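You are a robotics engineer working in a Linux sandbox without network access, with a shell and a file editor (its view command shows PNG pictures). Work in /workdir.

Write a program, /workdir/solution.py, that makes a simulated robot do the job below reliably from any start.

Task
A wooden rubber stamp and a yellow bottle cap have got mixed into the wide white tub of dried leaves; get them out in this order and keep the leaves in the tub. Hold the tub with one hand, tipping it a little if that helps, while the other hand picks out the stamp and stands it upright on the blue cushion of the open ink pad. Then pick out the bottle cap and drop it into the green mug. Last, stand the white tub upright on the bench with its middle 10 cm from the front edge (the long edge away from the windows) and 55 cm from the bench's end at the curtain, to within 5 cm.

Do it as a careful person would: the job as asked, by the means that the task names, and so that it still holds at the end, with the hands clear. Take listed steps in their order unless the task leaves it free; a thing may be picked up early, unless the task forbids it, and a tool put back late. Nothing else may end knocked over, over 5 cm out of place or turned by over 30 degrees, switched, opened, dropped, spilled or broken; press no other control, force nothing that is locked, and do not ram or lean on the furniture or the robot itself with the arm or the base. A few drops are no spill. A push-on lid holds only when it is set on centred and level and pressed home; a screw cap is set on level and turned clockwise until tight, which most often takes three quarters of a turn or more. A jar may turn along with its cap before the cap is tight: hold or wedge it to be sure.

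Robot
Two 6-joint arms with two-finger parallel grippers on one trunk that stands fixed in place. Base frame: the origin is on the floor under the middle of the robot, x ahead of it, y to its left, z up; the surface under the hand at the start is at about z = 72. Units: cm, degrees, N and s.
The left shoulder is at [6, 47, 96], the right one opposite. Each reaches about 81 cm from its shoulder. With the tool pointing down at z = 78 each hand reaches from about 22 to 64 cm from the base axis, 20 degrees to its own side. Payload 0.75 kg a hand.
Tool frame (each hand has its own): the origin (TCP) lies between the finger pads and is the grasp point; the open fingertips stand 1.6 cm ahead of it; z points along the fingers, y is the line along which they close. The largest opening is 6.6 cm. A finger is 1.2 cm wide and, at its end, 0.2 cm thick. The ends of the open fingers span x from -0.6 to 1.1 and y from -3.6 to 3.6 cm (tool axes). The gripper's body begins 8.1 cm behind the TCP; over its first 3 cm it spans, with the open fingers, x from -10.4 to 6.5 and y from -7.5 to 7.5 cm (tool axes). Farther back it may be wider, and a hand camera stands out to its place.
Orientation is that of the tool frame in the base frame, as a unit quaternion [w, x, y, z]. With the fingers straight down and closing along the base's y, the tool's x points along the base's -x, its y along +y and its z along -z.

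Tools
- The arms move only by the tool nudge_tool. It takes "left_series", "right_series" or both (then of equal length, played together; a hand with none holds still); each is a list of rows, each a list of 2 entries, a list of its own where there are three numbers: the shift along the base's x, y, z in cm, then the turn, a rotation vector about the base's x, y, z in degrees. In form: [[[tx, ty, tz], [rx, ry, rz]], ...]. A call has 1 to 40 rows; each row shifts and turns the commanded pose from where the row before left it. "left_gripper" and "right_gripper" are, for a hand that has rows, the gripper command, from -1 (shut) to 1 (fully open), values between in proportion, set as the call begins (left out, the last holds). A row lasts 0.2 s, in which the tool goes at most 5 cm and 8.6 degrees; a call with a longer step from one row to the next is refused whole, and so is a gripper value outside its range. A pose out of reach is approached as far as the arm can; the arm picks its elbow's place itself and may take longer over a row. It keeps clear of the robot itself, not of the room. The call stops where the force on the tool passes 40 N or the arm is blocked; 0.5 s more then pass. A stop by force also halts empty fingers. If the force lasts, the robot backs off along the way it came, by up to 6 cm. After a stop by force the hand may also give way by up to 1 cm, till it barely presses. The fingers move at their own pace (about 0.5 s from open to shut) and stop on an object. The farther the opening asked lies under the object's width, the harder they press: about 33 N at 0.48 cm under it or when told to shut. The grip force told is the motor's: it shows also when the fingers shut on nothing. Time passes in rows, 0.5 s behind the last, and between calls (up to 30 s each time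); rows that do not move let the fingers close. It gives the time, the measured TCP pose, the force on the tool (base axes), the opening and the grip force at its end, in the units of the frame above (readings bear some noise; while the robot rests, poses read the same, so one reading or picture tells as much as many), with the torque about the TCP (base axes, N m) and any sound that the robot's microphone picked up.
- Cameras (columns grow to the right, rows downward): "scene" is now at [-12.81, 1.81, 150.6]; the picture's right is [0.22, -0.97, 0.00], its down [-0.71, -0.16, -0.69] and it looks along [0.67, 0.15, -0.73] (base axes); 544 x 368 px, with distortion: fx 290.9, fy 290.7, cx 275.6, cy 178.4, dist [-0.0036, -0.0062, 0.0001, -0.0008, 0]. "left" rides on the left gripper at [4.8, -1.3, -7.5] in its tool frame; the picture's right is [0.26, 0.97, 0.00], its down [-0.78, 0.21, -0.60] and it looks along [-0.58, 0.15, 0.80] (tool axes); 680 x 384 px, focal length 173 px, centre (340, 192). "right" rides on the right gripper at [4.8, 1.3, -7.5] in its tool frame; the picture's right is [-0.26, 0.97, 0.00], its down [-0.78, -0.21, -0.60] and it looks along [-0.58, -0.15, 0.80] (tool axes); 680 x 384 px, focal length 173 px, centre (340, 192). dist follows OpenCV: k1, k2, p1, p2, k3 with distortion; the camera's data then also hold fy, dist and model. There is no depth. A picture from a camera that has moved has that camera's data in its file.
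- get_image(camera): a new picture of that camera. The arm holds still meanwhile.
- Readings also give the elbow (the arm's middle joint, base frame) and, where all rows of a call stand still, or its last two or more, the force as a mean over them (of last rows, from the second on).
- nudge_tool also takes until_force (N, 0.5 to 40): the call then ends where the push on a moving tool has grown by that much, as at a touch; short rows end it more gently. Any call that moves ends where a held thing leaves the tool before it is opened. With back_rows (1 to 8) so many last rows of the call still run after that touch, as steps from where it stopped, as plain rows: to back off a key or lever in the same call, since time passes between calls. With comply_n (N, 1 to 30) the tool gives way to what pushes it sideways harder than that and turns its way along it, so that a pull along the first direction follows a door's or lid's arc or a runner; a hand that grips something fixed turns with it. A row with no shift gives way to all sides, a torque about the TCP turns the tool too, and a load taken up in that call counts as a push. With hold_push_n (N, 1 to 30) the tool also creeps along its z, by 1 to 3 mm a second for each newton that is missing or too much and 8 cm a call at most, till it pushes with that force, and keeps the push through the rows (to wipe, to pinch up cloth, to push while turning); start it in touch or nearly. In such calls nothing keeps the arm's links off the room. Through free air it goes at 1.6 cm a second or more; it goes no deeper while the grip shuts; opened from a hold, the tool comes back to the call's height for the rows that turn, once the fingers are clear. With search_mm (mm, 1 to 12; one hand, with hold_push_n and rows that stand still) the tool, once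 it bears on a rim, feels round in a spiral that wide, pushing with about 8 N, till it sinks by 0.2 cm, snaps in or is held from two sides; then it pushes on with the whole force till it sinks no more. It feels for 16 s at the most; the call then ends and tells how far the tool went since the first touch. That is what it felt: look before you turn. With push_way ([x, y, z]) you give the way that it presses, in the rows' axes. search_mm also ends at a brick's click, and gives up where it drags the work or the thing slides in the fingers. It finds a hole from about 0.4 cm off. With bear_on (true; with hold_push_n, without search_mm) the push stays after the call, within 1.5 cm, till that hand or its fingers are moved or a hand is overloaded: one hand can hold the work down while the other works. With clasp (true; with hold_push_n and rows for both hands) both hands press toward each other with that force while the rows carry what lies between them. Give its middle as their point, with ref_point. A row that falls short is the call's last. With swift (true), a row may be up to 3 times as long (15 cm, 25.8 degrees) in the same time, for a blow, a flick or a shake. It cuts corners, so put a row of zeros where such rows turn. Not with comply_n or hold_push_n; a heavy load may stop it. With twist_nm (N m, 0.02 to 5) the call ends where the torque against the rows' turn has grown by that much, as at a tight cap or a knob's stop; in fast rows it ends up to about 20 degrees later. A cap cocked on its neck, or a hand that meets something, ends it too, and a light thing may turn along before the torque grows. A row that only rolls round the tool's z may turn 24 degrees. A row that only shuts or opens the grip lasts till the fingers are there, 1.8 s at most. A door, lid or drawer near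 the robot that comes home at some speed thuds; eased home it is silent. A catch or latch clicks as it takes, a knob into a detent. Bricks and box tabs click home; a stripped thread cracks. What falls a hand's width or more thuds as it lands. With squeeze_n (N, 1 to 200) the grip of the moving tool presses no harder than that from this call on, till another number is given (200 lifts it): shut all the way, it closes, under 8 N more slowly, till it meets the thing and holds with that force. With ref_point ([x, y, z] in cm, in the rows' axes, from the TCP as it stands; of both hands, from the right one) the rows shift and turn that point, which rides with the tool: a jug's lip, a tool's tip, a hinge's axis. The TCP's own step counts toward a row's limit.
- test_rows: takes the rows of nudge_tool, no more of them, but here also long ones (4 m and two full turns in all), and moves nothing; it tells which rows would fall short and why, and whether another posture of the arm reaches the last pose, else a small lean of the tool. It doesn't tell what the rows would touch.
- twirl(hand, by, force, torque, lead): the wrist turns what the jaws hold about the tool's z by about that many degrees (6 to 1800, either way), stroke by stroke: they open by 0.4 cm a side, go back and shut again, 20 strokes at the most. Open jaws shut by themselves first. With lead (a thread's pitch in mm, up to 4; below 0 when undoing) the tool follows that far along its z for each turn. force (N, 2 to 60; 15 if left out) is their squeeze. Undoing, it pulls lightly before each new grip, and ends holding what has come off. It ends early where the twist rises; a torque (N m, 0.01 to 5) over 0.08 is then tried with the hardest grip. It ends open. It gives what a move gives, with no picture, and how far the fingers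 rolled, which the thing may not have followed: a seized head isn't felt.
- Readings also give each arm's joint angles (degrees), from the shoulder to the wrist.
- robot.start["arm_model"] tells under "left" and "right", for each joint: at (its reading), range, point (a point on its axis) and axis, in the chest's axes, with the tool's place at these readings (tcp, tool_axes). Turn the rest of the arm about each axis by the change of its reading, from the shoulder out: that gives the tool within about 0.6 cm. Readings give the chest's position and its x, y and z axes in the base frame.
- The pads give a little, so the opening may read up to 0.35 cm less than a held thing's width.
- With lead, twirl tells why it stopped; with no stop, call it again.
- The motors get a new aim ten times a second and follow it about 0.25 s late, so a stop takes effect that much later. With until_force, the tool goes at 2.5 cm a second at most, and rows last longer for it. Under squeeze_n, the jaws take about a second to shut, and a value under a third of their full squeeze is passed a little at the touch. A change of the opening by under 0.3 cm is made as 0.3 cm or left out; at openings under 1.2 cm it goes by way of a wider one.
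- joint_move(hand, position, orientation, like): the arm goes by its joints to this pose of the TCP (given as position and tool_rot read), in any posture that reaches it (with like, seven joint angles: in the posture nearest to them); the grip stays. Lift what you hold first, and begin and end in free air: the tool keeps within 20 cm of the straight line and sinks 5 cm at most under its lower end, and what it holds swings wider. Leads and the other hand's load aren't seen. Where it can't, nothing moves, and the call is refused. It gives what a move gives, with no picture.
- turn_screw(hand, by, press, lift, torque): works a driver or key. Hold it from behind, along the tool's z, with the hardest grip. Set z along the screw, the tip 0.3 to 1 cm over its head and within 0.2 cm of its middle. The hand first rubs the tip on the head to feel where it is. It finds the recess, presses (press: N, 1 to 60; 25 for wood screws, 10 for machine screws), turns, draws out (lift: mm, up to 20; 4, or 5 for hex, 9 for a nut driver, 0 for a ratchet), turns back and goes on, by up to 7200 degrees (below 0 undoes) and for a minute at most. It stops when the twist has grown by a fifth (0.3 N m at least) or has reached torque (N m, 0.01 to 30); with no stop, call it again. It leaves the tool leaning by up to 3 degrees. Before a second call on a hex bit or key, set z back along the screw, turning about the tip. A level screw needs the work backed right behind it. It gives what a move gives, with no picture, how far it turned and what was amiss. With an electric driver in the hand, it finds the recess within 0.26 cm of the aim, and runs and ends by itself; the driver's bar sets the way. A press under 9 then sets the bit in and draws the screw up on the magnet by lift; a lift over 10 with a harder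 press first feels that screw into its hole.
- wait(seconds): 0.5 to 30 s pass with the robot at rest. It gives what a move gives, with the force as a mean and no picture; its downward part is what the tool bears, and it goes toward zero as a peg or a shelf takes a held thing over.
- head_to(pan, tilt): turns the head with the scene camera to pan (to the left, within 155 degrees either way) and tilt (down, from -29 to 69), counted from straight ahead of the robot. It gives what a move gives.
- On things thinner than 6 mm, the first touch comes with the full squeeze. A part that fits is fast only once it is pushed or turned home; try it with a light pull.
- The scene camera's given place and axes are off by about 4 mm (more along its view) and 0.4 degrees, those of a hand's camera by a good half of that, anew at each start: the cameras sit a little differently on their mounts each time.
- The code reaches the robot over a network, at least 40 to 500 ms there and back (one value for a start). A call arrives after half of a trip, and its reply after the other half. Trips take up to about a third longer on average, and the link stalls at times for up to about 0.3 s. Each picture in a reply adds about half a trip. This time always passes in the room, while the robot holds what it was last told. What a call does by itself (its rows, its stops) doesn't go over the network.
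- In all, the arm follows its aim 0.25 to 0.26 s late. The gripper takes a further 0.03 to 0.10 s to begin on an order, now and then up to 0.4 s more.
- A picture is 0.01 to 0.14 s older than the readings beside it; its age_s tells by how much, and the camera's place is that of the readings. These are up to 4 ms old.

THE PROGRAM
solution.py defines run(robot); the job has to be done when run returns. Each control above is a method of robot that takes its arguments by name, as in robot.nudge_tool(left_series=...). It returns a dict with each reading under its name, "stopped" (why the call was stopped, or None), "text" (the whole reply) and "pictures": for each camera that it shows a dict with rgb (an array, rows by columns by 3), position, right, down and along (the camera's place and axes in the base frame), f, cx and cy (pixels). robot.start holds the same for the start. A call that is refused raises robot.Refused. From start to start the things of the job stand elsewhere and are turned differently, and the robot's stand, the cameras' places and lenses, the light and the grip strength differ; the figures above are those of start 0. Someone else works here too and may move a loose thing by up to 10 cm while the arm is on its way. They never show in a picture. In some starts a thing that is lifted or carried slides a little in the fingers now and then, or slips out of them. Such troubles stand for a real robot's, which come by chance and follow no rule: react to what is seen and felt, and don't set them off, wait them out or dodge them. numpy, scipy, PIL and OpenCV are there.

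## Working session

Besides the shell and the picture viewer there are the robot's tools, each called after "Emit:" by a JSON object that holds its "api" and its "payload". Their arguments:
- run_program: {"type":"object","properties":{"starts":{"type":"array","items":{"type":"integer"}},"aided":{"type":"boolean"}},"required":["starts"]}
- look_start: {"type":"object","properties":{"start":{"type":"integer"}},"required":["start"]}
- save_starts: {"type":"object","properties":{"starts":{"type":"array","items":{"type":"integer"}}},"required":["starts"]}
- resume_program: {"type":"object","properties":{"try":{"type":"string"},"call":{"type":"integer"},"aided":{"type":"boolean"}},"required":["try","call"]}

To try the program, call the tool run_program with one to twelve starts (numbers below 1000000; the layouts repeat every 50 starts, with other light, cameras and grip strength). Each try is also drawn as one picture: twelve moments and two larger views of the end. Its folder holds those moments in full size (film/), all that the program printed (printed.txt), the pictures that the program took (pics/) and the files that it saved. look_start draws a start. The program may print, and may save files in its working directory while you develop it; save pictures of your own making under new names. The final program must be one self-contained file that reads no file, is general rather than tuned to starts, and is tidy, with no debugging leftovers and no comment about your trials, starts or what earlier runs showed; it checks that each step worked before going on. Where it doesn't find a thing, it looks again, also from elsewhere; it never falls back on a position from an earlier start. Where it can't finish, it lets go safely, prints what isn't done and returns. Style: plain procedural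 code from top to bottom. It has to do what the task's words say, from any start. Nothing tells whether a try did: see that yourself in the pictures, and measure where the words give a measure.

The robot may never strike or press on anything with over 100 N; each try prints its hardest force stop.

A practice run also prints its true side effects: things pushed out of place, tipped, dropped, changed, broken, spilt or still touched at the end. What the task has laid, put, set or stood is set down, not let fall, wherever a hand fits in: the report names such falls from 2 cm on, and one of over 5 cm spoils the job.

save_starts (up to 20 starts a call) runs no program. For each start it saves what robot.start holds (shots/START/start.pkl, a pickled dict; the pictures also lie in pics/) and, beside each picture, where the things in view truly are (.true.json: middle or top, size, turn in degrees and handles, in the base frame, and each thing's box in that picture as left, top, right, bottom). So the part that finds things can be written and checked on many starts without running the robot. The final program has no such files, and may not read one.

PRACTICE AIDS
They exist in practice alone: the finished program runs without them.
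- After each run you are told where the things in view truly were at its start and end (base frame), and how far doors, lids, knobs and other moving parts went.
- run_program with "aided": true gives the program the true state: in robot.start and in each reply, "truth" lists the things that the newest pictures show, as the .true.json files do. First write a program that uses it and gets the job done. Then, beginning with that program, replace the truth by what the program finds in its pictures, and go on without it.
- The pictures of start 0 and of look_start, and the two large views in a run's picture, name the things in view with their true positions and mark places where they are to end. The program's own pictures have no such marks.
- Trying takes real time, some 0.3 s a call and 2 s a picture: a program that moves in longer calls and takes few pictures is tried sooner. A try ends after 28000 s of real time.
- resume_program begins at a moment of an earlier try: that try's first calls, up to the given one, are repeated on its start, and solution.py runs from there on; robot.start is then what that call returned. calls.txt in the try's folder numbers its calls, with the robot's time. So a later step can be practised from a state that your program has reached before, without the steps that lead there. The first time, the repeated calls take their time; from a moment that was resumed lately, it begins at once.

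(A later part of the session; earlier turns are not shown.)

```bash
cd /workdir && cat src/30_planning.py src/40_motion.py
```

```text
# ---------------------------------------------------------------------------------- planning

def hand_boxes(hand):
    """The gripper's rail, its camera, the bracket opposite and the wrist, in the tool frame."""
    camera = sorted((-0.4 * SIDE[hand], -2.6 * SIDE[hand]))
    return [((-3.2, -7.4, -11.2), (2.2, 7.4, -8)), ((2.2, camera[0], -9), (6.5, camera[1], -6.8)),
            ((-11.3, -2.3, -14), (-3.2, 2.3, -8.1)), ((-3.2, -3.2, -23), (3.2, 3.2, -11.2))]


BODY_POINTS = {hand: np.vstack([box_edges(*box, spacing=3.1) for box in hand_boxes(hand)])
               for hand in HANDS}
STAMP_POINTS = np.vstack([box_edges((-3.1, -1.3, -KNOB_HEIGHT), (3.1, 1.3, -4.2), 3.2),
                          circle(KNOB_RADIUS, count=6), [(0, 0, KNOB_RADIUS)]])
NOTHING = np.zeros((0, 3))
TUB_POINTS = np.vstack([circle(TUB_RADIUS, count=24), circle(4.7, -TUB_HEIGHT, count=24)])


def finger_points(opening, sides=(-1, 1), spacing=1.3, faces=(0, 1)):
    """Points along the fingers' edges; face 0 is the inner one."""
    back = np.arange(0, 6.8, spacing)
    half_width, thickness = 0.6 + 0.33 * back, 0.2 + 0.345 * back
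    return np.vstack([np.column_stack([0.2 + a * half_width, b * (opening / 2 + c * thickness), TIP - back])
                      for a in (-1, 1) for b in sides for c in faces])


def hand_points(hand, opening):
    return np.vstack([finger_points(opening), BODY_POINTS[hand]])


def outside(*excess):
    """The distance to a solid from the excesses over its bounds; below zero inside it."""
    return np.sqrt(sum(over(e) ** 2 for e in excess)) + np.minimum(np.maximum.reduce(excess), 0)


def coordinates(points, frame=np.eye(4)):
    return np.ascontiguousarray(np.moveaxis(apply(inverse(frame), points), -1, 0), np.float32)


def to_box(xyz, low, high):
    return outside(*[np.maximum(a - c, c - b) for c, a, b in zip(xyz, low, high)])


def to_hand(points, hand, pose, opening):
    x, y, z = xyz = coordinates(points, pose)
    back, aside = TIP - z, abs(y) - opening / 2
    fingers = outside(0.95 * (abs(x - 0.2) - np.minimum(0.6 + 0.33 * back, 2.8)),
                      np.maximum(0.95 * (aside - np.minimum(0.2 + 0.345 * back, 2.7)), -aside),
                      np.maximum(-back, back - 9.7))
    return np.minimum.reduce([fingers] + [to_box(xyz, *box) for box in hand_boxes(hand)])


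def to_tub_wall(points, tub):
    x, y, z = coordinates(points, tub)
    middle = TUB_RADIUS - TUB_WALL / 2 + np.tan(np.radians(TUB_SLOPE)) * np.minimum(z, 0)
    return outside(abs(np.hypot(x, y) - middle) - TUB_WALL / 2, z)


def to_stamp(points, stamp):
    x, y, z = xyz = coordinates(points, stamp)
    return np.minimum(to_box(xyz, (-3.1, -1.3, -KNOB_HEIGHT), (3.1, 1.3, -4.2)),
                      outside(np.hypot(x, y) - KNOB_RADIUS, abs(z + 2) - 3.6))


def to_things(job, points, skip=()):
    """The distance from each point to the surroundings and to the things that are not skipped."""
    x, _, z = coordinates(points)
    gaps = [np.maximum(x - PLATFORM_FRONT, z - PLATFORM_TOP)]
    if job.front is not None:   # the back half of the bench is cluttered, low at first, then high
        gaps += [np.maximum(job.front + 29 - x, z - BENCH - 3), job.front + 41 - x]
    if job.pad is not None:
        gaps.append(to_box(coordinates(points, job.pad), (-5.5, -3.6, -9), (5.5, 10.8, 0.2)))
    if job.mug is not None:
        mug = coordinates(points, job.mug)
        gaps += [outside(np.hypot(mug[0], mug[1]) - MUG_RADIUS - 0.5, mug[2]),
                 to_box(mug, (0, -1.5, -12), (8, 1.5, -1))]
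    if 'bench' not in skip:
        gaps.append(z - BENCH)
    if 'tub' not in skip and job.tub is not None:
        gaps.append(to_tub_wall(points, job.tub))
    if 'stamp' not in skip and job.stamp is not None:
        gaps.append(to_stamp(points, job.stamp))
    return np.minimum.reduce(gaps)


def room(job, hand, pose, opening, skip=()):
    """How much room a hand has beyond its margin, which grows from the fingertips backward."""
    points = np.vstack([hand_points(hand, opening), job.load[hand]])
    margin = np.clip(0.2 + 0.16 * (TIP - points[:, 2]), 0.2, 1.5)
    return (to_things(job, apply(pose, points), skip) - margin).min(-1)


def between_hands(hand, pose, opening, other_pose, other_opening):
    other = OTHER[hand]
    ours = to_hand(apply(pose, hand_points(hand, opening)), other, other_pose, other_opening)
    theirs = to_hand(apply(other_pose, hand_points(other, other_opening)), hand, pose, opening)
    return np.minimum(ours.min(-1), theirs.min(-1))


def strain(hand, pose):
    """A cost for poses near the end of the arm's reach, a joint's stop or a straight wrist."""
    _, shoulder, elbow, forearm, pitch, roll = np.moveaxis(joints_for(hand, pose), -1, 0)
    return (over(norm(wrist_of(hand, pose)) - 55) ** 2 / 6 + over(shoulder - 60) ** 2 / 20
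            + over(elbow - 145) ** 2 / 40 + over(30 - pitch) ** 2 / 60 + over(pitch - 108) ** 2 / 50
            + over(abs(forearm) - 120) ** 2 / 300 + over(abs(roll) - 150) ** 2 / 80)


def awkwardness(job, hand, pose, opening, skip=()):
    return strain(hand, pose) + 2 * over(-room(job, hand, pose, opening, skip)) ** 2


def crowding(job, hand, pose, opening):
    """A cost for coming near the other hand where that one is now."""
    other = OTHER[hand]
    gap = between_hands(hand, pose, opening, pose_now(job, other), opening_of(job, other))
    return over(2.5 - gap) ** 2


def turning(job, hand, pose):
    """A cost for the way that the joints have to go."""
    return (norm(joints_for(hand, pose) - joints_now(job, hand)) / 200) ** 2


def rim_grip(where, lean, flip, height=0.0):
    """The tool's pose, in the tub's frame, that pinches the wall at the azimuth `where`.

    The fingers lie flat on the wall and lean along it; the more they lean, the less deep they
    can go, since the wall is round. `height` lifts the tool along the wall.
    """
    depth, angle = np.interp(abs(lean), (25, 55), (2.0, 1.2)), np.radians(abs(lean))
    behind = depth / np.tan(np.radians(72) - angle)
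    bulge = (behind + 1.2 * np.cos(angle)) ** 2 / (8 * TUB_RADIUS)
    return (turn('z', where) @ shift(TUB_RADIUS - TUB_WALL / 2 - bulge / 2, 0, 0) @ turn('y', TUB_SLOPE)
            @ shift(0, np.sign(lean) * np.minimum(abs(lean) / 15, 1) * behind / 2,
                    height - depth + 0.6 * np.sin(angle))
            @ turn('x', lean) @ turn('y', 180) @ turn('z', 90 + 180 * np.round(flip))
            @ shift(-0.2, 0, -TIP))


RIM_OPENING, CAP_OPENING, STAMP_LIFT = 2.8, 4.05, 6.6
PRICE_LIMIT = 5.0   # a grasp that costs more than this would bump into something


def plan_view(job, hand, target, distance, steep=20, apart=0):
    """A pose from which the hand's camera looks down at a point, ahead of the open fingers.

    The line of sight keeps within `steep` of the vertical, and the camera moves by `apart` at least.
    """
    def pose_for(heading, tilt, roll):
        return at(target) @ pointing(heading, tilt, roll) @ shift(-2.5, 0, -distance)

    def cost(*values):
        pose = pose_for(*values)
        eye, eye_now = (place_of(tool @ shift(4.8, 0, -7.5)) for tool in (pose, pose_now(job, hand)))
        slant = np.degrees(np.arccos((eye - target)[:, 2] / norm(eye - target)))
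        return (awkwardness(job, hand, pose, FULL_OPENING) + crowding(job, hand, pose, FULL_OPENING)
                + (over(slant - steep) / 15) ** 2 + (over(apart - norm((eye - eye_now)[:, :2])) / 3) ** 2
                + turning(job, hand, pose))

    return pose_for(*minimise(cost, (-180, 0, -180), (180, 45, 180), 600)[0])


def plan_glance(job, hand, pose, name, least):
    """A pose at least so far above the given one, and turned alike, from which the hand's camera
    sees the whole outline of a thing, clear of the fingers and of what they hold."""
    eye, points = job.eye[hand], apply(getattr(job, name), OUTLINES[name][1][0][::3])
    held, opening = project(eye, job.load[hand])[:, 0], opening_of(job, hand)

    def cost(x, y, z):
        poses = shift(x, y, z) @ pose
        column, row = np.moveaxis(project(eye, apply(inverse(poses), points)), -1, 0)
        hidden = over(18 - row) + over(row - 145) + over(abs(column - eye.centre[0]) - 290)
        if len(held):
            hidden += over(np.minimum(column - held.min(), held.max() - column) + 10)
        return ((hidden ** 2).mean(1) / 60 + over(2 - room(job, hand, poses, opening)) ** 2
                + strain(hand, poses) + crowding(job, hand, poses, opening) + (x * x + y * y + z * z) / 200)

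    best, price = minimise(cost, (-16, -16, least), (16, 16, least + 12), 500, 10)
    note(job, '   glance', name, best, price)  #D
    return shift(*best) @ pose


def stamp_grasp(heading, tilt, roll, flip, depth):
    """The tool's pose in the stamp's frame."""
    return pointing(heading, tilt, roll + 180 * np.round(flip)) @ shift(-0.2, 0, depth)


def stamp_on_pad(half_turn, askew):
    return turn('z', 180 * np.round(half_turn) + askew) @ shift(0, 0, KNOB_HEIGHT)


def tub_room(job, tub):
    """How far the tub would be from other things; the stamp counts only once it is out."""
    skip = ['tub', 'bench'] + ['stamp'] * in_tub(job, job.stamp)
    return to_things(job, apply(tub, TUB_POINTS), skip).min(-1)


def in_tub(job, thing):
    return bool(thing is not None and norm((place_of(thing) - place_of(job.tub))[:2]) < TUB_RADIUS + 0.5)


def station_cost(job, tub):
    """The cost of standing the tub somewhere for a while: clear of things and not yet at its goal."""
    spare = tub_room(job, tub)
    spot = place_of(tub)[:, :2]
    return (over(1.5 - spare) ** 2 + over(8 - norm(spot - job.goal)) ** 2
            + over(job.front + 9 - spot[:, 0]) ** 2 + (norm(spot - place_of(job.tub)[:2]) / 30) ** 2)


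def plan_stamp(job, hand, with_hold, may_move):
    """Choose the hand's grasp on the knob, the other hand's on the tub and the tub's place."""
    other, fallen = OTHER[hand], float(tilt_of(job.stamp) > 1)
    opening = FULL_OPENING - 1.6 * fallen

    def cost(heading, tilt, roll, flip, depth, half_turn, askew, where, lean, hold_flip, x, y):
        grasp, moved = stamp_grasp(heading, tilt, roll, flip, depth), shift(x, y, 0)
        taken = moved @ job.stamp @ grasp
        lifted = shift(0, 0, STAMP_LIFT) @ taken
        placed = job.pad @ stamp_on_pad(half_turn, askew) @ grasp
        swing = norm(joints_for(hand, lifted) - joints_for(hand, placed)) / 250
        wall = to_tub_wall(apply(job.stamp @ grasp, hand_points(hand, opening)), job.tub).min(-1)
        liking = swing ** 2 + (askew / 14) ** 2 + ((tilt - 30) / 40) ** 2 + (depth - 0.3) ** 2
        total = (awkwardness(job, hand, taken, opening, ['stamp', 'tub'])
                 + awkwardness(job, hand, placed, FULL_OPENING, ['stamp'])
                 + strain(hand, taken @ shift(0, 0, -6)) + strain(hand, shift(0, 0, 4) @ placed)
                 + 2 * over(0.9 - wall) ** 2 + 10 * over(0.2 - wall) ** 2
                 + (roll / 50) ** 2 + liking / (1 + 3 * fallen))
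        if with_hold:
            hold = moved @ job.tub @ rim_grip(SIDE[hand] * where, lean, hold_flip)
            total += awkwardness(job, other, hold, RIM_OPENING, ['tub', 'stamp']) + (lean / 80) ** 2
            total += strain(other, shift(0, 0, 7) @ hold)
            total += fallen * over(0.5 - to_stamp(apply(hold, finger_points(RIM_OPENING)),
                                                  moved @ job.stamp).min(-1)) ** 2
        else:
            hold = pose_now(job, other)
            total += turning(job, hand, taken)
        if may_move:
            total += station_cost(job, moved @ job.tub)
        stamps = [apply(shift(x, y, z) @ job.stamp, STAMP_POINTS) for z in (0, STAMP_LIFT)]
        gaps = [between_hands(hand, pose, opening, hold, 1) for pose in (taken, lifted)]
        gaps += [to_hand(points, other, hold, 1).min(-1) + 0.5 for points in stamps]
        return total + over(2.2 - np.minimum.reduce(gaps)) ** 2

    free, askew = 12 * may_move, 10 + 18 * fallen
    best, price = minimise(cost, (-180, 5, -40, 0, 0.3 - fallen, 0, -askew, -290, -54, 0, -free, -free),
                           (180, 62 + 23 * fallen, 40, fallen, 0.3, 1, askew, -50, 54, 1, free, free),
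                           int((7000 if with_hold else 1500) * (1 + 2 * fallen)), 18)
    return SimpleNamespace(grasp=stamp_grasp(*best[:5]), opening=opening, price=price, yaw=0,
                           best=best,  #D
                           grip=(SIDE[hand] * best[7], *best[8:10]), tub=shift(*best[10:], 0) @ job.tub)


def plan_placing(job, hand, grasp):
    """The stamp's pose on the cushion that is handiest with this grasp, in the cushion's frame."""
    def cost(half_turn, askew):
        placed = job.pad @ stamp_on_pad(half_turn, askew) @ grasp
        return (awkwardness(job, hand, placed, FULL_OPENING) + strain(hand, shift(0, 0, 4) @ placed)
                + turning(job, hand, placed) + (askew / 14) ** 2)

    return stamp_on_pad(*minimise(cost, (0, -28), (1, 28), 120, 6)[0])


def plan_tipping(job, hand, grasp):
    """Poses that tip the lifted stamp over the tub's middle, so that the leaves slide off its block."""
    tool = pose_now(job, hand)
    block, holder = place_of(tool @ inverse(grasp) @ shift(0, 0, -4.8)), pose_now(job, OTHER[hand])

    def poses_for(direction, yaw, up):
        share = np.linspace(0, 1, 5)[:, None]
        return (shift(*place_of(job.tub)[:2], block[2] + up * share) @ turn('z', direction)
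                @ turn('y', 48 * share) @ turn('z', yaw * share - direction) @ at(-block) @ tool)

    def cost(direction, yaw, up):
        poses = poses_for(direction, yaw, up)[2::2]
        stamp_gap = to_hand(apply(poses, job.load[hand]), OTHER[hand], holder, 1).min(-1)
        return ((awkwardness(job, hand, poses, 2.6) + crowding(job, hand, poses, 2.6)
                 + over(1.5 - stamp_gap) ** 2).sum(0) + (yaw / 90) ** 2 + (up / 4) ** 2)

    best, price = minimise(cost, (-180, -80, 0), (180, 80, 3), 600)
    note(job, '   tipping', best, price)  #D
    return poses_for(*best[:, None])[:, 0]


def cap_grasp(heading, tilt, flip, short):
    """The tool's pose from the cap's middle, with the fingertips just above the cap's foot."""
    low = 0.35 + 0.6 * np.sin(np.radians(tilt)) - CAP_HEIGHT / 2
    return (turn('z', heading) @ shift(-short, 0, low) @ pointing(0, tilt, 180 * np.round(flip))
            @ shift(-0.2, 0, -TIP))


def plan_cap(job, hand, with_hold, may_move):
    """Choose the hand's grasp on the cap, the other hand's on the tub and the tub's place and turn."""
    other, cap = OTHER[hand], at(place_of(inverse(job.tub) @ job.cap))
    side = azimuth(place_of(cap))

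    def tub_for(x, y, yaw):
        return shift(x, y, 0) @ job.tub @ turn('z', yaw)

    def cost(heading, tilt, flip, short, where, lean, hold_flip, x, y, yaw):
        tub = tub_for(x, y, yaw)
        taken = tub @ cap @ cap_grasp(side + heading, tilt, flip, short)
        fingers = to_tub_wall(apply(taken, finger_points(CAP_OPENING, spacing=0.25, faces=[1])), tub).min(-1)
        body = to_tub_wall(apply(taken, BODY_POINTS[hand]), tub).min(-1)
        total = (awkwardness(job, hand, taken, CAP_OPENING, ['tub'])
                 + strain(hand, taken @ shift(0, 0, -7)) + (tilt / 90) ** 2 + (short / 0.5) ** 2
                 + 16 * over(0.3 - fingers) ** 2 + 60 * over(0.1 - fingers) ** 2 + over(1.2 - body) ** 2)
        if with_hold:
            hold = tub @ rim_grip(side + where, lean, hold_flip)
            total += awkwardness(job, other, hold, RIM_OPENING, ['tub'])
        else:
            hold = pose_now(job, other)
            total += turning(job, hand, taken)
        total += 3 * over(1.0 - between_hands(hand, taken, CAP_OPENING, hold, 0.9)) ** 2
        return total + station_cost(job, tub) + (yaw / 200) ** 2 if may_move else total

    free = np.array([16, 16, 150]) * may_move
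    fan = 40 if with_hold and norm(place_of(cap)[:2]) > 1.2 else 180
    options = [minimise(cost, np.r_[-fan, 0, 0, -0.5, -fan - 5, lean - 10, 0, -free],
                        np.r_[fan, 34, 1, 0.5, fan + 5, lean + 10, 1, free], 5000 if may_move else 2500, 18)
               for lean in ((-48, 48) if with_hold else (0,))]
    best, price = min(options, key=lambda option: option[1])
    return SimpleNamespace(grasp=cap_grasp(yaw_of(job.tub) - yaw_of(job.cap) + side + best[0], *best[1:4]),
                           opening=CAP_OPENING, grip=(side + best[4], *best[5:7]), tub=tub_for(*best[7:]),
                           best=best,  #D
                           yaw=best[9], price=price)


def tub_path(start, end, yaw, bow, shares):
    """The tub's poses on a way that may bow to one side; one row of poses for each share."""
    line = end - place_of(start)[:2]
    aside = line[..., ::-1] * (-1, 1) / (norm(line)[..., None] + 1e-6) * np.asarray(bow)[..., None]
    steps = [line * s + aside * np.sin(np.pi * s) for s in shares]
    return np.array([shift(step[..., 0], step[..., 1], 0) @ start @ turn('z', yaw * s)
                     for step, s in zip(steps, shares)])


def plan_carry(job, hand, end, yaw):
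    """Choose a grip and a way to take the tub to a spot, turned by `yaw` unless that is None."""
    def cost(where, lean, flip, x, y, turned, bow):
        tubs = tub_path(job.tub, end + np.column_stack([x, y]), turned, bow, np.linspace(0, 1, 5))
        holds = tubs @ rim_grip(where, lean, flip)
        spare = tub_room(job, tubs[1:])
        total = (awkwardness(job, hand, holds, RIM_OPENING, ['tub']).max(0)
                 + strain(hand, tubs[[0, -1]] @ rim_grip(where, lean, flip, 6)).sum(0)
                 + 2 * over(1.2 - spare.min(0)) ** 2 + (x * x + y * y) / 3 + (bow / 15) ** 2
                 + (lean / 70) ** 2)
        rolls = abs(np.diff(joints_for(hand, holds), axis=0)).max((0, 2))
        return total + over(rolls - 50) / 10 + (turned / 200 if yaw is None else (turned - yaw) / 12) ** 2

    best, price = minimise(cost, (-180, -42, 0, -3, -3, -150, -9), (180, 42, 1, 3, 3, 150, 9), 1200, 18)
    return SimpleNamespace(hand=hand, grip=best[:3], end=end + best[3:5], yaw=best[5], bow=best[6],
                           price=price)


# ------------------------------------------------------------------------------------ motion

def read_pose(job, hand):
    w, x, y, z = job.state[hand + '_tool_rot']
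    pose = at(job.state[hand + '_position'])
    pose[:3, :3] = Rotation.from_quat([x, y, z, w]).as_matrix()
    return pose


def joints_now(job, hand):
    """The joint angles, corrected by what the hand's camera has told about them."""
    return joints_for(hand, read_pose(job, hand)) + job.offset[hand]


def pose_now(job, hand):
    return tool_pose(hand, joints_now(job, hand))


def opening_of(job, hand):
    return job.state[hand + '_width']


def play(job, hand, path):
    """Follow a path of joint angles, leading each joint by its friction; False if it was stopped."""
    last, lag = joints_now(job, hand), job.lag[hand]
    aims, lags = [last + JOINT_FRICTION * lag], [lag]
    for joints in path:
        lags.append(np.clip(lags[-1] + (joints - last) / 0.1, -1, 1))
        aims.append(joints + JOINT_FRICTION * lags[-1])
        last = joints
    poses = tool_pose(hand, np.array(aims) - job.offset[hand])
    rows = []
    for step, turned in zip(np.diff(place_of(poses), axis=0), rotation_between(poses[:-1], poses[1:])):
        count = int(max(norm(step) / 4.5, norm(turned) / 8)) + 1
        rows += [[(step / count).tolist(), (turned / count).tolist()]] * count
    if sabotage(job, hand, rows): return False  #D
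    for k in range(0, len(rows), 40):
        job.state = job.robot.nudge_tool(**{hand + '_series': rows[k:k + 40]})
        track(job, hand, rows[k:k + 40])  #D
        if job.state['stopped']:
            note(job, 'STOPPED', hand, job.state['stopped'], job.state[hand + '_force'])  #D
            job.lag[hand] = np.zeros(6)
            return False
    job.lag[hand] = np.clip(lags[-1] + (last - joints_now(job, hand)) / JOINT_FRICTION, -1, 1)
    job.moves.append((hand, joints_for(hand, job.commanded[hand]), joints_for(hand, read_pose(job, hand)), last - job.offset[hand], lag, lags[-1], len(rows)))  #D
    return True


def paced(poses, pace):
    """Shares of a way, one for each row, that start and end gently; `pace` is in cm a row."""
    length = max(norm(np.diff(place_of(poses), axis=0)).sum(),
                 norm(rotation_between(poses[:-1], poses[1:])).sum() / 2.5)
    even = np.linspace(0, 1, int(1.3 * length / pace) + 3)[1:]
    return even - 0.1 * np.sin(2 * np.pi * even)


def move(job, hand, target, pace=2.0, tolerance=0.25, corrections=2):
    """Go straight to a pose and correct what is left over; False if the arm was stopped."""
    for attempt in range(corrections + 1):
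        start = pose_now(job, hand)
        miss = max(norm(place_of(target) - place_of(start)), norm(rotation_between(start, target)) / 5)
        if miss < tolerance:
            break
        shares = paced(np.array([start, target]), pace)
        if not play(job, hand, joints_for(hand, blend(start, target, shares))):
            return False
        note(job, '   move', hand, attempt, 'left', place_of(pose_now(job, hand)) - place_of(target), rotation_between(target, pose_now(job, hand)), level=2)  #D
    return True


def sweep(job, hand, poses, pace=1.5):
    """Go through a row of poses without a halt."""
    joints = np.vstack([joints_now(job, hand), joints_for(hand, poses[1:])])
    shares, marks = paced(poses, pace), np.linspace(0, 1, len(poses))
    return play(job, hand, np.column_stack([np.interp(shares, marks, joint) for joint in joints.T]))


def travel(job, hand, target):
    """Go to a pose by the joints, bending the way round whatever lies on it."""
    start, end, other = joints_now(job, hand), joints_for(hand, target), OTHER[hand]
    opening, shares = opening_of(job, hand), np.linspace(0, 1, 19)

    def path_for(bend, shares):
        return start + shares[:, None] * (end - start) + np.sin(np.pi * shares)[:, None] * bend

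    def spare(poses):
        gap = between_hands(hand, poses, opening, pose_now(job, other), opening_of(job, other))
        return np.minimum(room(job, hand, poses, opening), gap - 1)

    ends = spare(tool_pose(hand, np.array([start, end])))
    wanted = np.minimum(2, np.minimum(ends[0] + 6 * shares, ends[1] + 6 * (1 - shares)))

    def cost(*bend):
        bend = np.stack(bend, -1)
        path = path_for(bend[:, None], shares)
        limits = over(20 - path[..., 4]) + over(path[..., 1] - 66) + over(abs(path[..., 5]) - 170)
        short = over(wanted - spare(tool_pose(hand, path)))
        return (short ** 2 + (limits / 10) ** 2).sum(1) + (norm(bend) / 50) ** 2

    bend = np.zeros(6)
    if cost(*bend[:, None])[0] > 0.15:
        widest = np.array([20, 30, 30, 40, 30, 50])
        bend, price = minimise(cost, -widest, widest, 240, 10)
        note(job, '   bend', hand, bend, price)  #D
    rows = paced(tool_pose(hand, path_for(bend, shares)), 3.0)
    return play(job, hand, path_for(bend, rows)) and move(job, hand, target, tolerance=0.8, corrections=1)


def set_fingers(job, hand, opening, squeeze=200):
    """Open or shut the fingers; gives the opening that they reach."""
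    job.state = job.robot.nudge_tool(**{hand + '_series': [[[0, 0, 0], [0, 0, 0]]] * 2,
                                        hand + '_gripper': 2 * opening / FULL_OPENING - 1},
                                     squeeze_n=squeeze)
    note(job, '   fingers', hand, opening, '->', opening_of(job, hand), job.state[hand + '_grip_force'], job.state['stopped'])  #D
    return opening_of(job, hand)


def park(job, hand):
    """Take a hand out of the scene camera's view of the bench."""
    target = shift(33, 40 * SIDE[hand], 100) @ pointing(-20 * SIDE[hand], 0)
    if norm(place_of(pose_now(job, hand)) - place_of(target)) > 4:
        travel(job, hand, target)
```

```bash
cd /workdir && cat src/50_looking.py
```

```text
# ----------------------------------------------------------------------------------- looking

def take_view(job, camera):
    picture = job.robot.get_image(camera=camera)['pictures'][camera]
    job.pictures.append(picture)  #D
    if camera == 'scene':
        return view_of(picture)
    tool = pose_now(job, camera)
    view = view_of(picture, tool @ inverse(read_pose(job, camera)))
    view.fingers = [apply(inverse(view.camera) @ tool, finger_points(opening_of(job, camera), [side]))
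                    for side in (-1, 1)]
    return view


def learn_offsets(job, hand, seen, expected, doubt):
    """Correct the joint readings by a level thing of known height that the hand's camera saw.

    This is a Kalman step; `doubt` tells how well the thing's place, height and tilt are known.
    Gives the change of the hand's pose.
    """
    joints, before = joints_now(job, hand), pose_now(job, hand)
    tried = tool_pose(hand, joints + np.vstack([np.zeros(6), np.eye(6)])) @ inverse(before) @ seen
    values = np.hstack([place_of(tried), np.degrees(tried[:, :2, 2])])
    slopes, error = (values[1:] - values[0]).T, np.r_[expected, 0, 0] - values[0]
    drift = 0.15 + 0.012 * abs(joints - job.learnt_at[hand]) * (JOINT_DOUBT / 2)
    spread = job.spread[hand] + np.diag(drift ** 2)
    total = slopes @ spread @ slopes.T + np.diag(np.array(doubt)[[0, 0, 1, 2, 2]] ** 2)
    if error[:2] @ np.linalg.solve(total[:2, :2], error[:2]) > 12:   # the thing has been moved
        total[:2, :2] += 100 * np.eye(2)
    gain = spread @ slopes.T @ np.linalg.inv(total)
    job.offset[hand] = job.offset[hand] + gain @ error
    job.spread[hand], job.learnt_at[hand] = spread - gain @ slopes @ spread, joints
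    note(job, '      learn', hand, 'err', error, 'offs', job.offset[hand])  #D
    return pose_now(job, hand) @ inverse(before)


def update(job, name, pose):
    """Note where a thing stands now, level and turned as before; gives how far it has moved."""
    old = getattr(job, name)
    step = (place_of(pose) - place_of(old)) * (1, 1, 0)
    new = at(step) @ old
    if name == 'pad':
        new = new @ turn('z', wrap(yaw_of(pose) - yaw_of(old), 180))
    for thing in ('stamp', 'cap'):
        if name == 'tub' and in_tub(job, getattr(job, thing)):
            setattr(job, thing, at(step) @ getattr(job, thing))
    setattr(job, name, new)
    return norm(step)


def see(job, hand, name):
    """Take a view with a hand's camera and find the tub, the pad or the mug in it.

    The view tells where the thing was found, if it was, and how far it had moved.
    """
    view, expected = take_view(job, hand), place_of(getattr(job, name))
    for span in (3, 12):
        pose, share = find_outline(view, name, expected, span, by_hand=True)
        note(job, '   see', hand, name, 'pic', len(job.pictures) - 1, place_of(pose) - expected, 'share', share)  #D
        if share >= 0.37:
            doubt = {'tub': (0.25, 0.05, 0.4), 'pad': (0.8, 0.15, 2.0), 'mug': (0.8, 0.2, 2.0)}[name]
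            change = learn_offsets(job, hand, pose, expected, doubt)
            view.camera, view.found = change @ view.camera, change @ pose
            view.moved = update(job, name, view.found)
            draw(job, view, [apply(view.found, OUTLINES[name][1][0])], name)  #D
            break
    else:  #D
        draw(job, view, [], 'no ' + name)  #D
    return view


def survey(job, camera='scene'):
    """Look for the tub, the pad and the mug, near their last places first; gives the view."""
    view = take_view(job, camera)
    view.names = []
    for name in OUTLINES:
        old = getattr(job, name)
        areas = [] if old is None else [(place_of(old), 13, 0.5)]
        for around, span, enough in areas + [((41, 0), (21, 50), 0.25 if name == 'pad' and not areas else 0.55)]:
            pose, share = find_outline(view, name, np.array(around), span, camera != 'scene')
            note(job, 'survey', name, place_of(pose), 'share', share)  #D
            if share >= enough:
                view.names.append(name)
                break
        pose = shift(*place_of(pose)[:2], BENCH + OUTLINES[name][2]) @ turn('z', yaw_of(pose))
        if name not in view.names or areas and norm(place_of(pose) - place_of(old)) < 1.8:
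            continue
        if name == 'pad':
            job.pad = with_lid(view, pose)
        elif name == 'mug':
            job.mug = with_handle(view, pose)
        elif old is None:
            job.tub = pose
        else:
            update(job, name, pose)
    draw(job, view, [apply(getattr(job, n), OUTLINES[n][1][0]) for n in view.names], 'survey')  #D
    return view


def find_things(job, wanted):
    """With both hands out of the way, look until the wanted things have been seen.

    Gives the scene camera's last view.
    """
    for hand in HANDS:
        park(job, hand)
    missing = set(wanted)
    for pan in (0, 15, -15):
        job.state = job.robot.head_to(pan=pan, tilt=52)
        view = survey(job)
        missing -= set(view.names)
        if not missing:
            return view
    for hand in HANDS:
        travel(job, hand, plan_view(job, hand, np.array([33, 15 * SIDE[hand], BENCH]), 24))
        missing -= set(survey(job, hand).names)
        park(job, hand)
        if not missing:
            return view
    raise Unfinished('the ' + ' and the '.join(sorted(missing)) + ' could not be found')


def look_at(job, hand, name, distance, steep=20):
    """Bring a hand's camera over the tub, the pad or the mug, and find it; gives the view."""
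    for attempt in range(4):
        target = place_of(getattr(job, name))
        travel(job, hand, plan_view(job, hand, target, distance + 3 * (attempt // 2), steep))
        view = see(job, hand, name)
        if view.moved < 2.5:
            return view
        if view.found is None and attempt > 0:
            park(job, hand)
        survey(job)
    raise Unfinished('the ' + name + ' was not found from close by')


def brightness(view):
    return cv2.GaussianBlur(view.rgb[..., 0].astype(np.float32), (0, 0), 0.7)


def find_end(job, view):
    """The y of the bench's end at the curtain, where the floor shows beyond it."""
    x, y, _ = place_of(job.tub)
    xs, ys = np.arange(x - 22, x + 8, 0.5), np.arange(y + 30, y + 80, 0.25)
    for pan in (15, 30, 45):
        end, votes = first_step(top_view(view, brightness(view), xs, ys, BENCH), ys)
        note(job, 'end', end, votes)  #D
        if votes >= 10:
            return end
        job.state = job.robot.head_to(pan=pan, tilt=52)
        view = take_view(job, 'scene')
        job.state = job.robot.head_to(pan=0, tilt=52)
    raise Unfinished("the bench's end was not found")


def find_front(job):
    """The x of the bench's front edge, measured in a hand's view that also shows the tub."""
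    for hand, back in (('left', 7), ('right', 7), ('left', 12), ('right', 3)):
        park(job, OTHER[hand])
        set_fingers(job, hand, RIM_OPENING)
        travel(job, hand, shift(-back, 0, 0) @ at(place_of(job.tub)) @ pointing(-80 * SIDE[hand], 12)
               @ shift(-2.5, 0, -11))
        view = see(job, hand, 'tub')
        x, y, _ = place_of(job.tub)
        xs, ys = np.arange(x - 7, x - 40, -0.25), np.arange(y - 25, y + 25, 0.5)
        front, votes = first_step(top_view(view, brightness(view), xs, ys, BENCH).T, xs)
        note(job, 'front', front, votes)  #D
        draw(job, view, [] if front is None else [np.array([[front, v, BENCH] for v in ys[::2]])], 'front')  #D
        if view.found is not None and votes >= 10:
            return front
    raise Unfinished("the bench's front edge was not found")


def ground_under(job, x, y):
    """The height of what a small thing rests on at a spot."""
    in_the_tub = np.hypot(x - job.tub[0, 3], y - job.tub[1, 3]) < TUB_RADIUS
    on_the_pad = (abs(place_of(inverse(job.pad) @ shift(x, y, 0))[..., :2]) < (5.5, 3.6)).all(-1)
    return BENCH + TUB_FLOOR * in_the_tub + CUSHION_HEIGHT * on_the_pad


def lying_cap(job, x, y):
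    """The cap's pose at a spot: flat, but near the tub's wall it rides up and leans inward."""
    out = np.stack([x, y], -1) - place_of(job.tub)[:2]
    radius = norm(out) * (norm(out) < TUB_RADIUS)
    rise, lean = (np.interp(radius, (2.5, 3.1, 3.9), values) for values in ((0, 0.9, 1.7), (0, 45, 72)))
    return (shift(x, y, ground_under(job, x, y) + CAP_HEIGHT / 2 + rise)
            @ turn('z', azimuth(out)) @ turn('y', -lean))


def fallen_stamp(job, x, y, heading, tilt, spin, gap):
    """The pose of a stamp that lies or leans with its middle over a spot and a gap below it."""
    pose = turn('z', heading) @ turn('y', tilt) @ turn('z', spin) @ shift(0, 0, 2.5)
    lowest = np.minimum(apply(pose, STAMP_POINTS)[..., 2].min(-1), pose[..., 2, 3] - KNOB_RADIUS)
    return shift(x, y, ground_under(job, x, y) + gap - lowest) @ pose


def nearest_thing(job, spot):
    return min(OUTLINES, key=lambda name: norm((place_of(getattr(job, name)) - spot)[:2]))


def find_cap(job, hand, view, spot):
    """The cap's middle near a spot, as a level pose, or None."""
    fit = fit_solid([view], 'cap', lambda x, y: lying_cap(job, spot[0] + x, spot[1] + y), (4, 4))
    note(job, '   cap', place_of(fit.pose), 'from tub', place_of(fit.pose)[:2] - place_of(job.tub)[:2], 'share', fit.share, 'score', fit.score)  #D
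    draw(job, view, [apply(fit.pose, part) for part in CAP_PARTS], 'cap', True)  #D
    return at(place_of(fit.pose)) if fit.share > 0.4 else None


def find_stamp(job, hand, view, spot):
    """The stamp's pose near a spot, or None. One that seems to have fallen is seen from two sides."""
    def standing(x, y, yaw):
        x, y = spot[0] + x, spot[1] + y
        return shift(x, y, ground_under(job, x, y) + KNOB_HEIGHT) @ turn('z', yaw)

    def fallen(x, y, heading, tilt, spin, gap):
        return fallen_stamp(job, spot[0] + x, spot[1] + y, heading, tilt + 55, spin, gap + 0.3)

    views = [view]
    for second in (False, True):
        if second:
            travel(job, hand, plan_view(job, hand, np.r_[spot[:2], BENCH + 4], 13, steep=30, apart=12))
            views.append(see(job, hand, nearest_thing(job, spot)))
        fit = fit_solid(views, 'stamp', standing, (3.5, 3.5, 90), 1500)
        other = fit_solid(views, 'stamp', fallen, (3.5, 3.5, 180, 45, 90, 0.3), 6000)
        note(job, '   stamp up', place_of(fit.pose), yaw_of(fit.pose), 'share', fit.share, 'score', fit.score, '| fallen', place_of(other.pose), tilt_of(other.pose), other.share, other.score)  #D
        upright = fit.score > 0.8 * other.score
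        fit = fit if upright else other
        draw(job, views[-1], [apply(fit.pose, part) for part in STAMP_PARTS], 'stamp', True)  #D
        if upright or fit.share < 0.5:
            break
    return fit.pose if fit.share > 0.5 else None


def inspect(job, hand, name, spot):
    """Look from above for the stamp or the cap near a spot; gives its pose or None."""
    park(job, OTHER[hand])
    near = nearest_thing(job, spot)
    if near != 'mug' and norm((place_of(getattr(job, near)) - spot)[:2]) < TUB_RADIUS:
        spot = (spot - place_of(getattr(job, near))) * (near == 'pad')
        view = look_at(job, hand, near, 10 if near == 'tub' else 13)
        spot = spot + place_of(getattr(job, near))
    else:
        travel(job, hand, plan_view(job, hand, np.r_[spot[:2], BENCH + 4], 13))
        view = see(job, hand, near)
        spot = patches(view, SOLIDS[name][0], np.r_[spot[:2], BENCH + 2], 5, 1.5)[0][0]
    return {'stamp': find_stamp, 'cap': find_cap}[name](job, hand, view, spot)


def locate(job, hand, name):
    """Find the stamp or the cap where it was last, or else wherever the bench shows its colour."""
    last = getattr(job, name)
    pose = None if last is None else inspect(job, hand, name, place_of(last))
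    if pose is None:
        setattr(job, name, None)
        view, middle = find_things(job, ['tub']), np.array([job.front + 15, 0, BENCH + 1.5])
        found = patches(view, SOLIDS[name][0], middle, (14, 52), 1.0, count=3)
        note(job, 'patches', name, found)  #D
        for spot in [spot for spot, amount in found if amount > 0.12] + [place_of(job.tub)]:
            pose = inspect(job, hand if spot[1] * SIDE[hand] > -10 else OTHER[hand], name, spot)
            if pose is not None:
                break
    setattr(job, name, pose)
    return pose is not None


def refit(job, hand, name):
    """Correct the place of the stamp or the cap from close by; gives by how much, or None."""
    planned = place_of(getattr(job, name))
    view = see(job, hand, nearest_thing(job, planned))
    old = getattr(job, name)

    def pose_for(x, y, z):
        level = shift(x, y, 0) @ old if name == 'stamp' else lying_cap(job, old[0, 3] + x, old[1, 3] + y)
        return shift(0, 0, z) @ level

    span = 4.5 if name == 'cap' else 2.5
    fit = fit_solid([view], name, pose_for, (span, span, 1 if view.found is None else 0.2), 1200, prior=10)
    note(job, '   refit', name, place_of(fit.pose) - place_of(old), 'share', fit.share)  #D
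    draw(job, view, [apply(fit.pose, part) for part in SOLIDS[name][1]], name, True)  #D
    if fit.share < 0.42:
        return None
    setattr(job, name, at(place_of(fit.pose) - place_of(old)) @ old)
    return norm(place_of(fit.pose) - planned)
```

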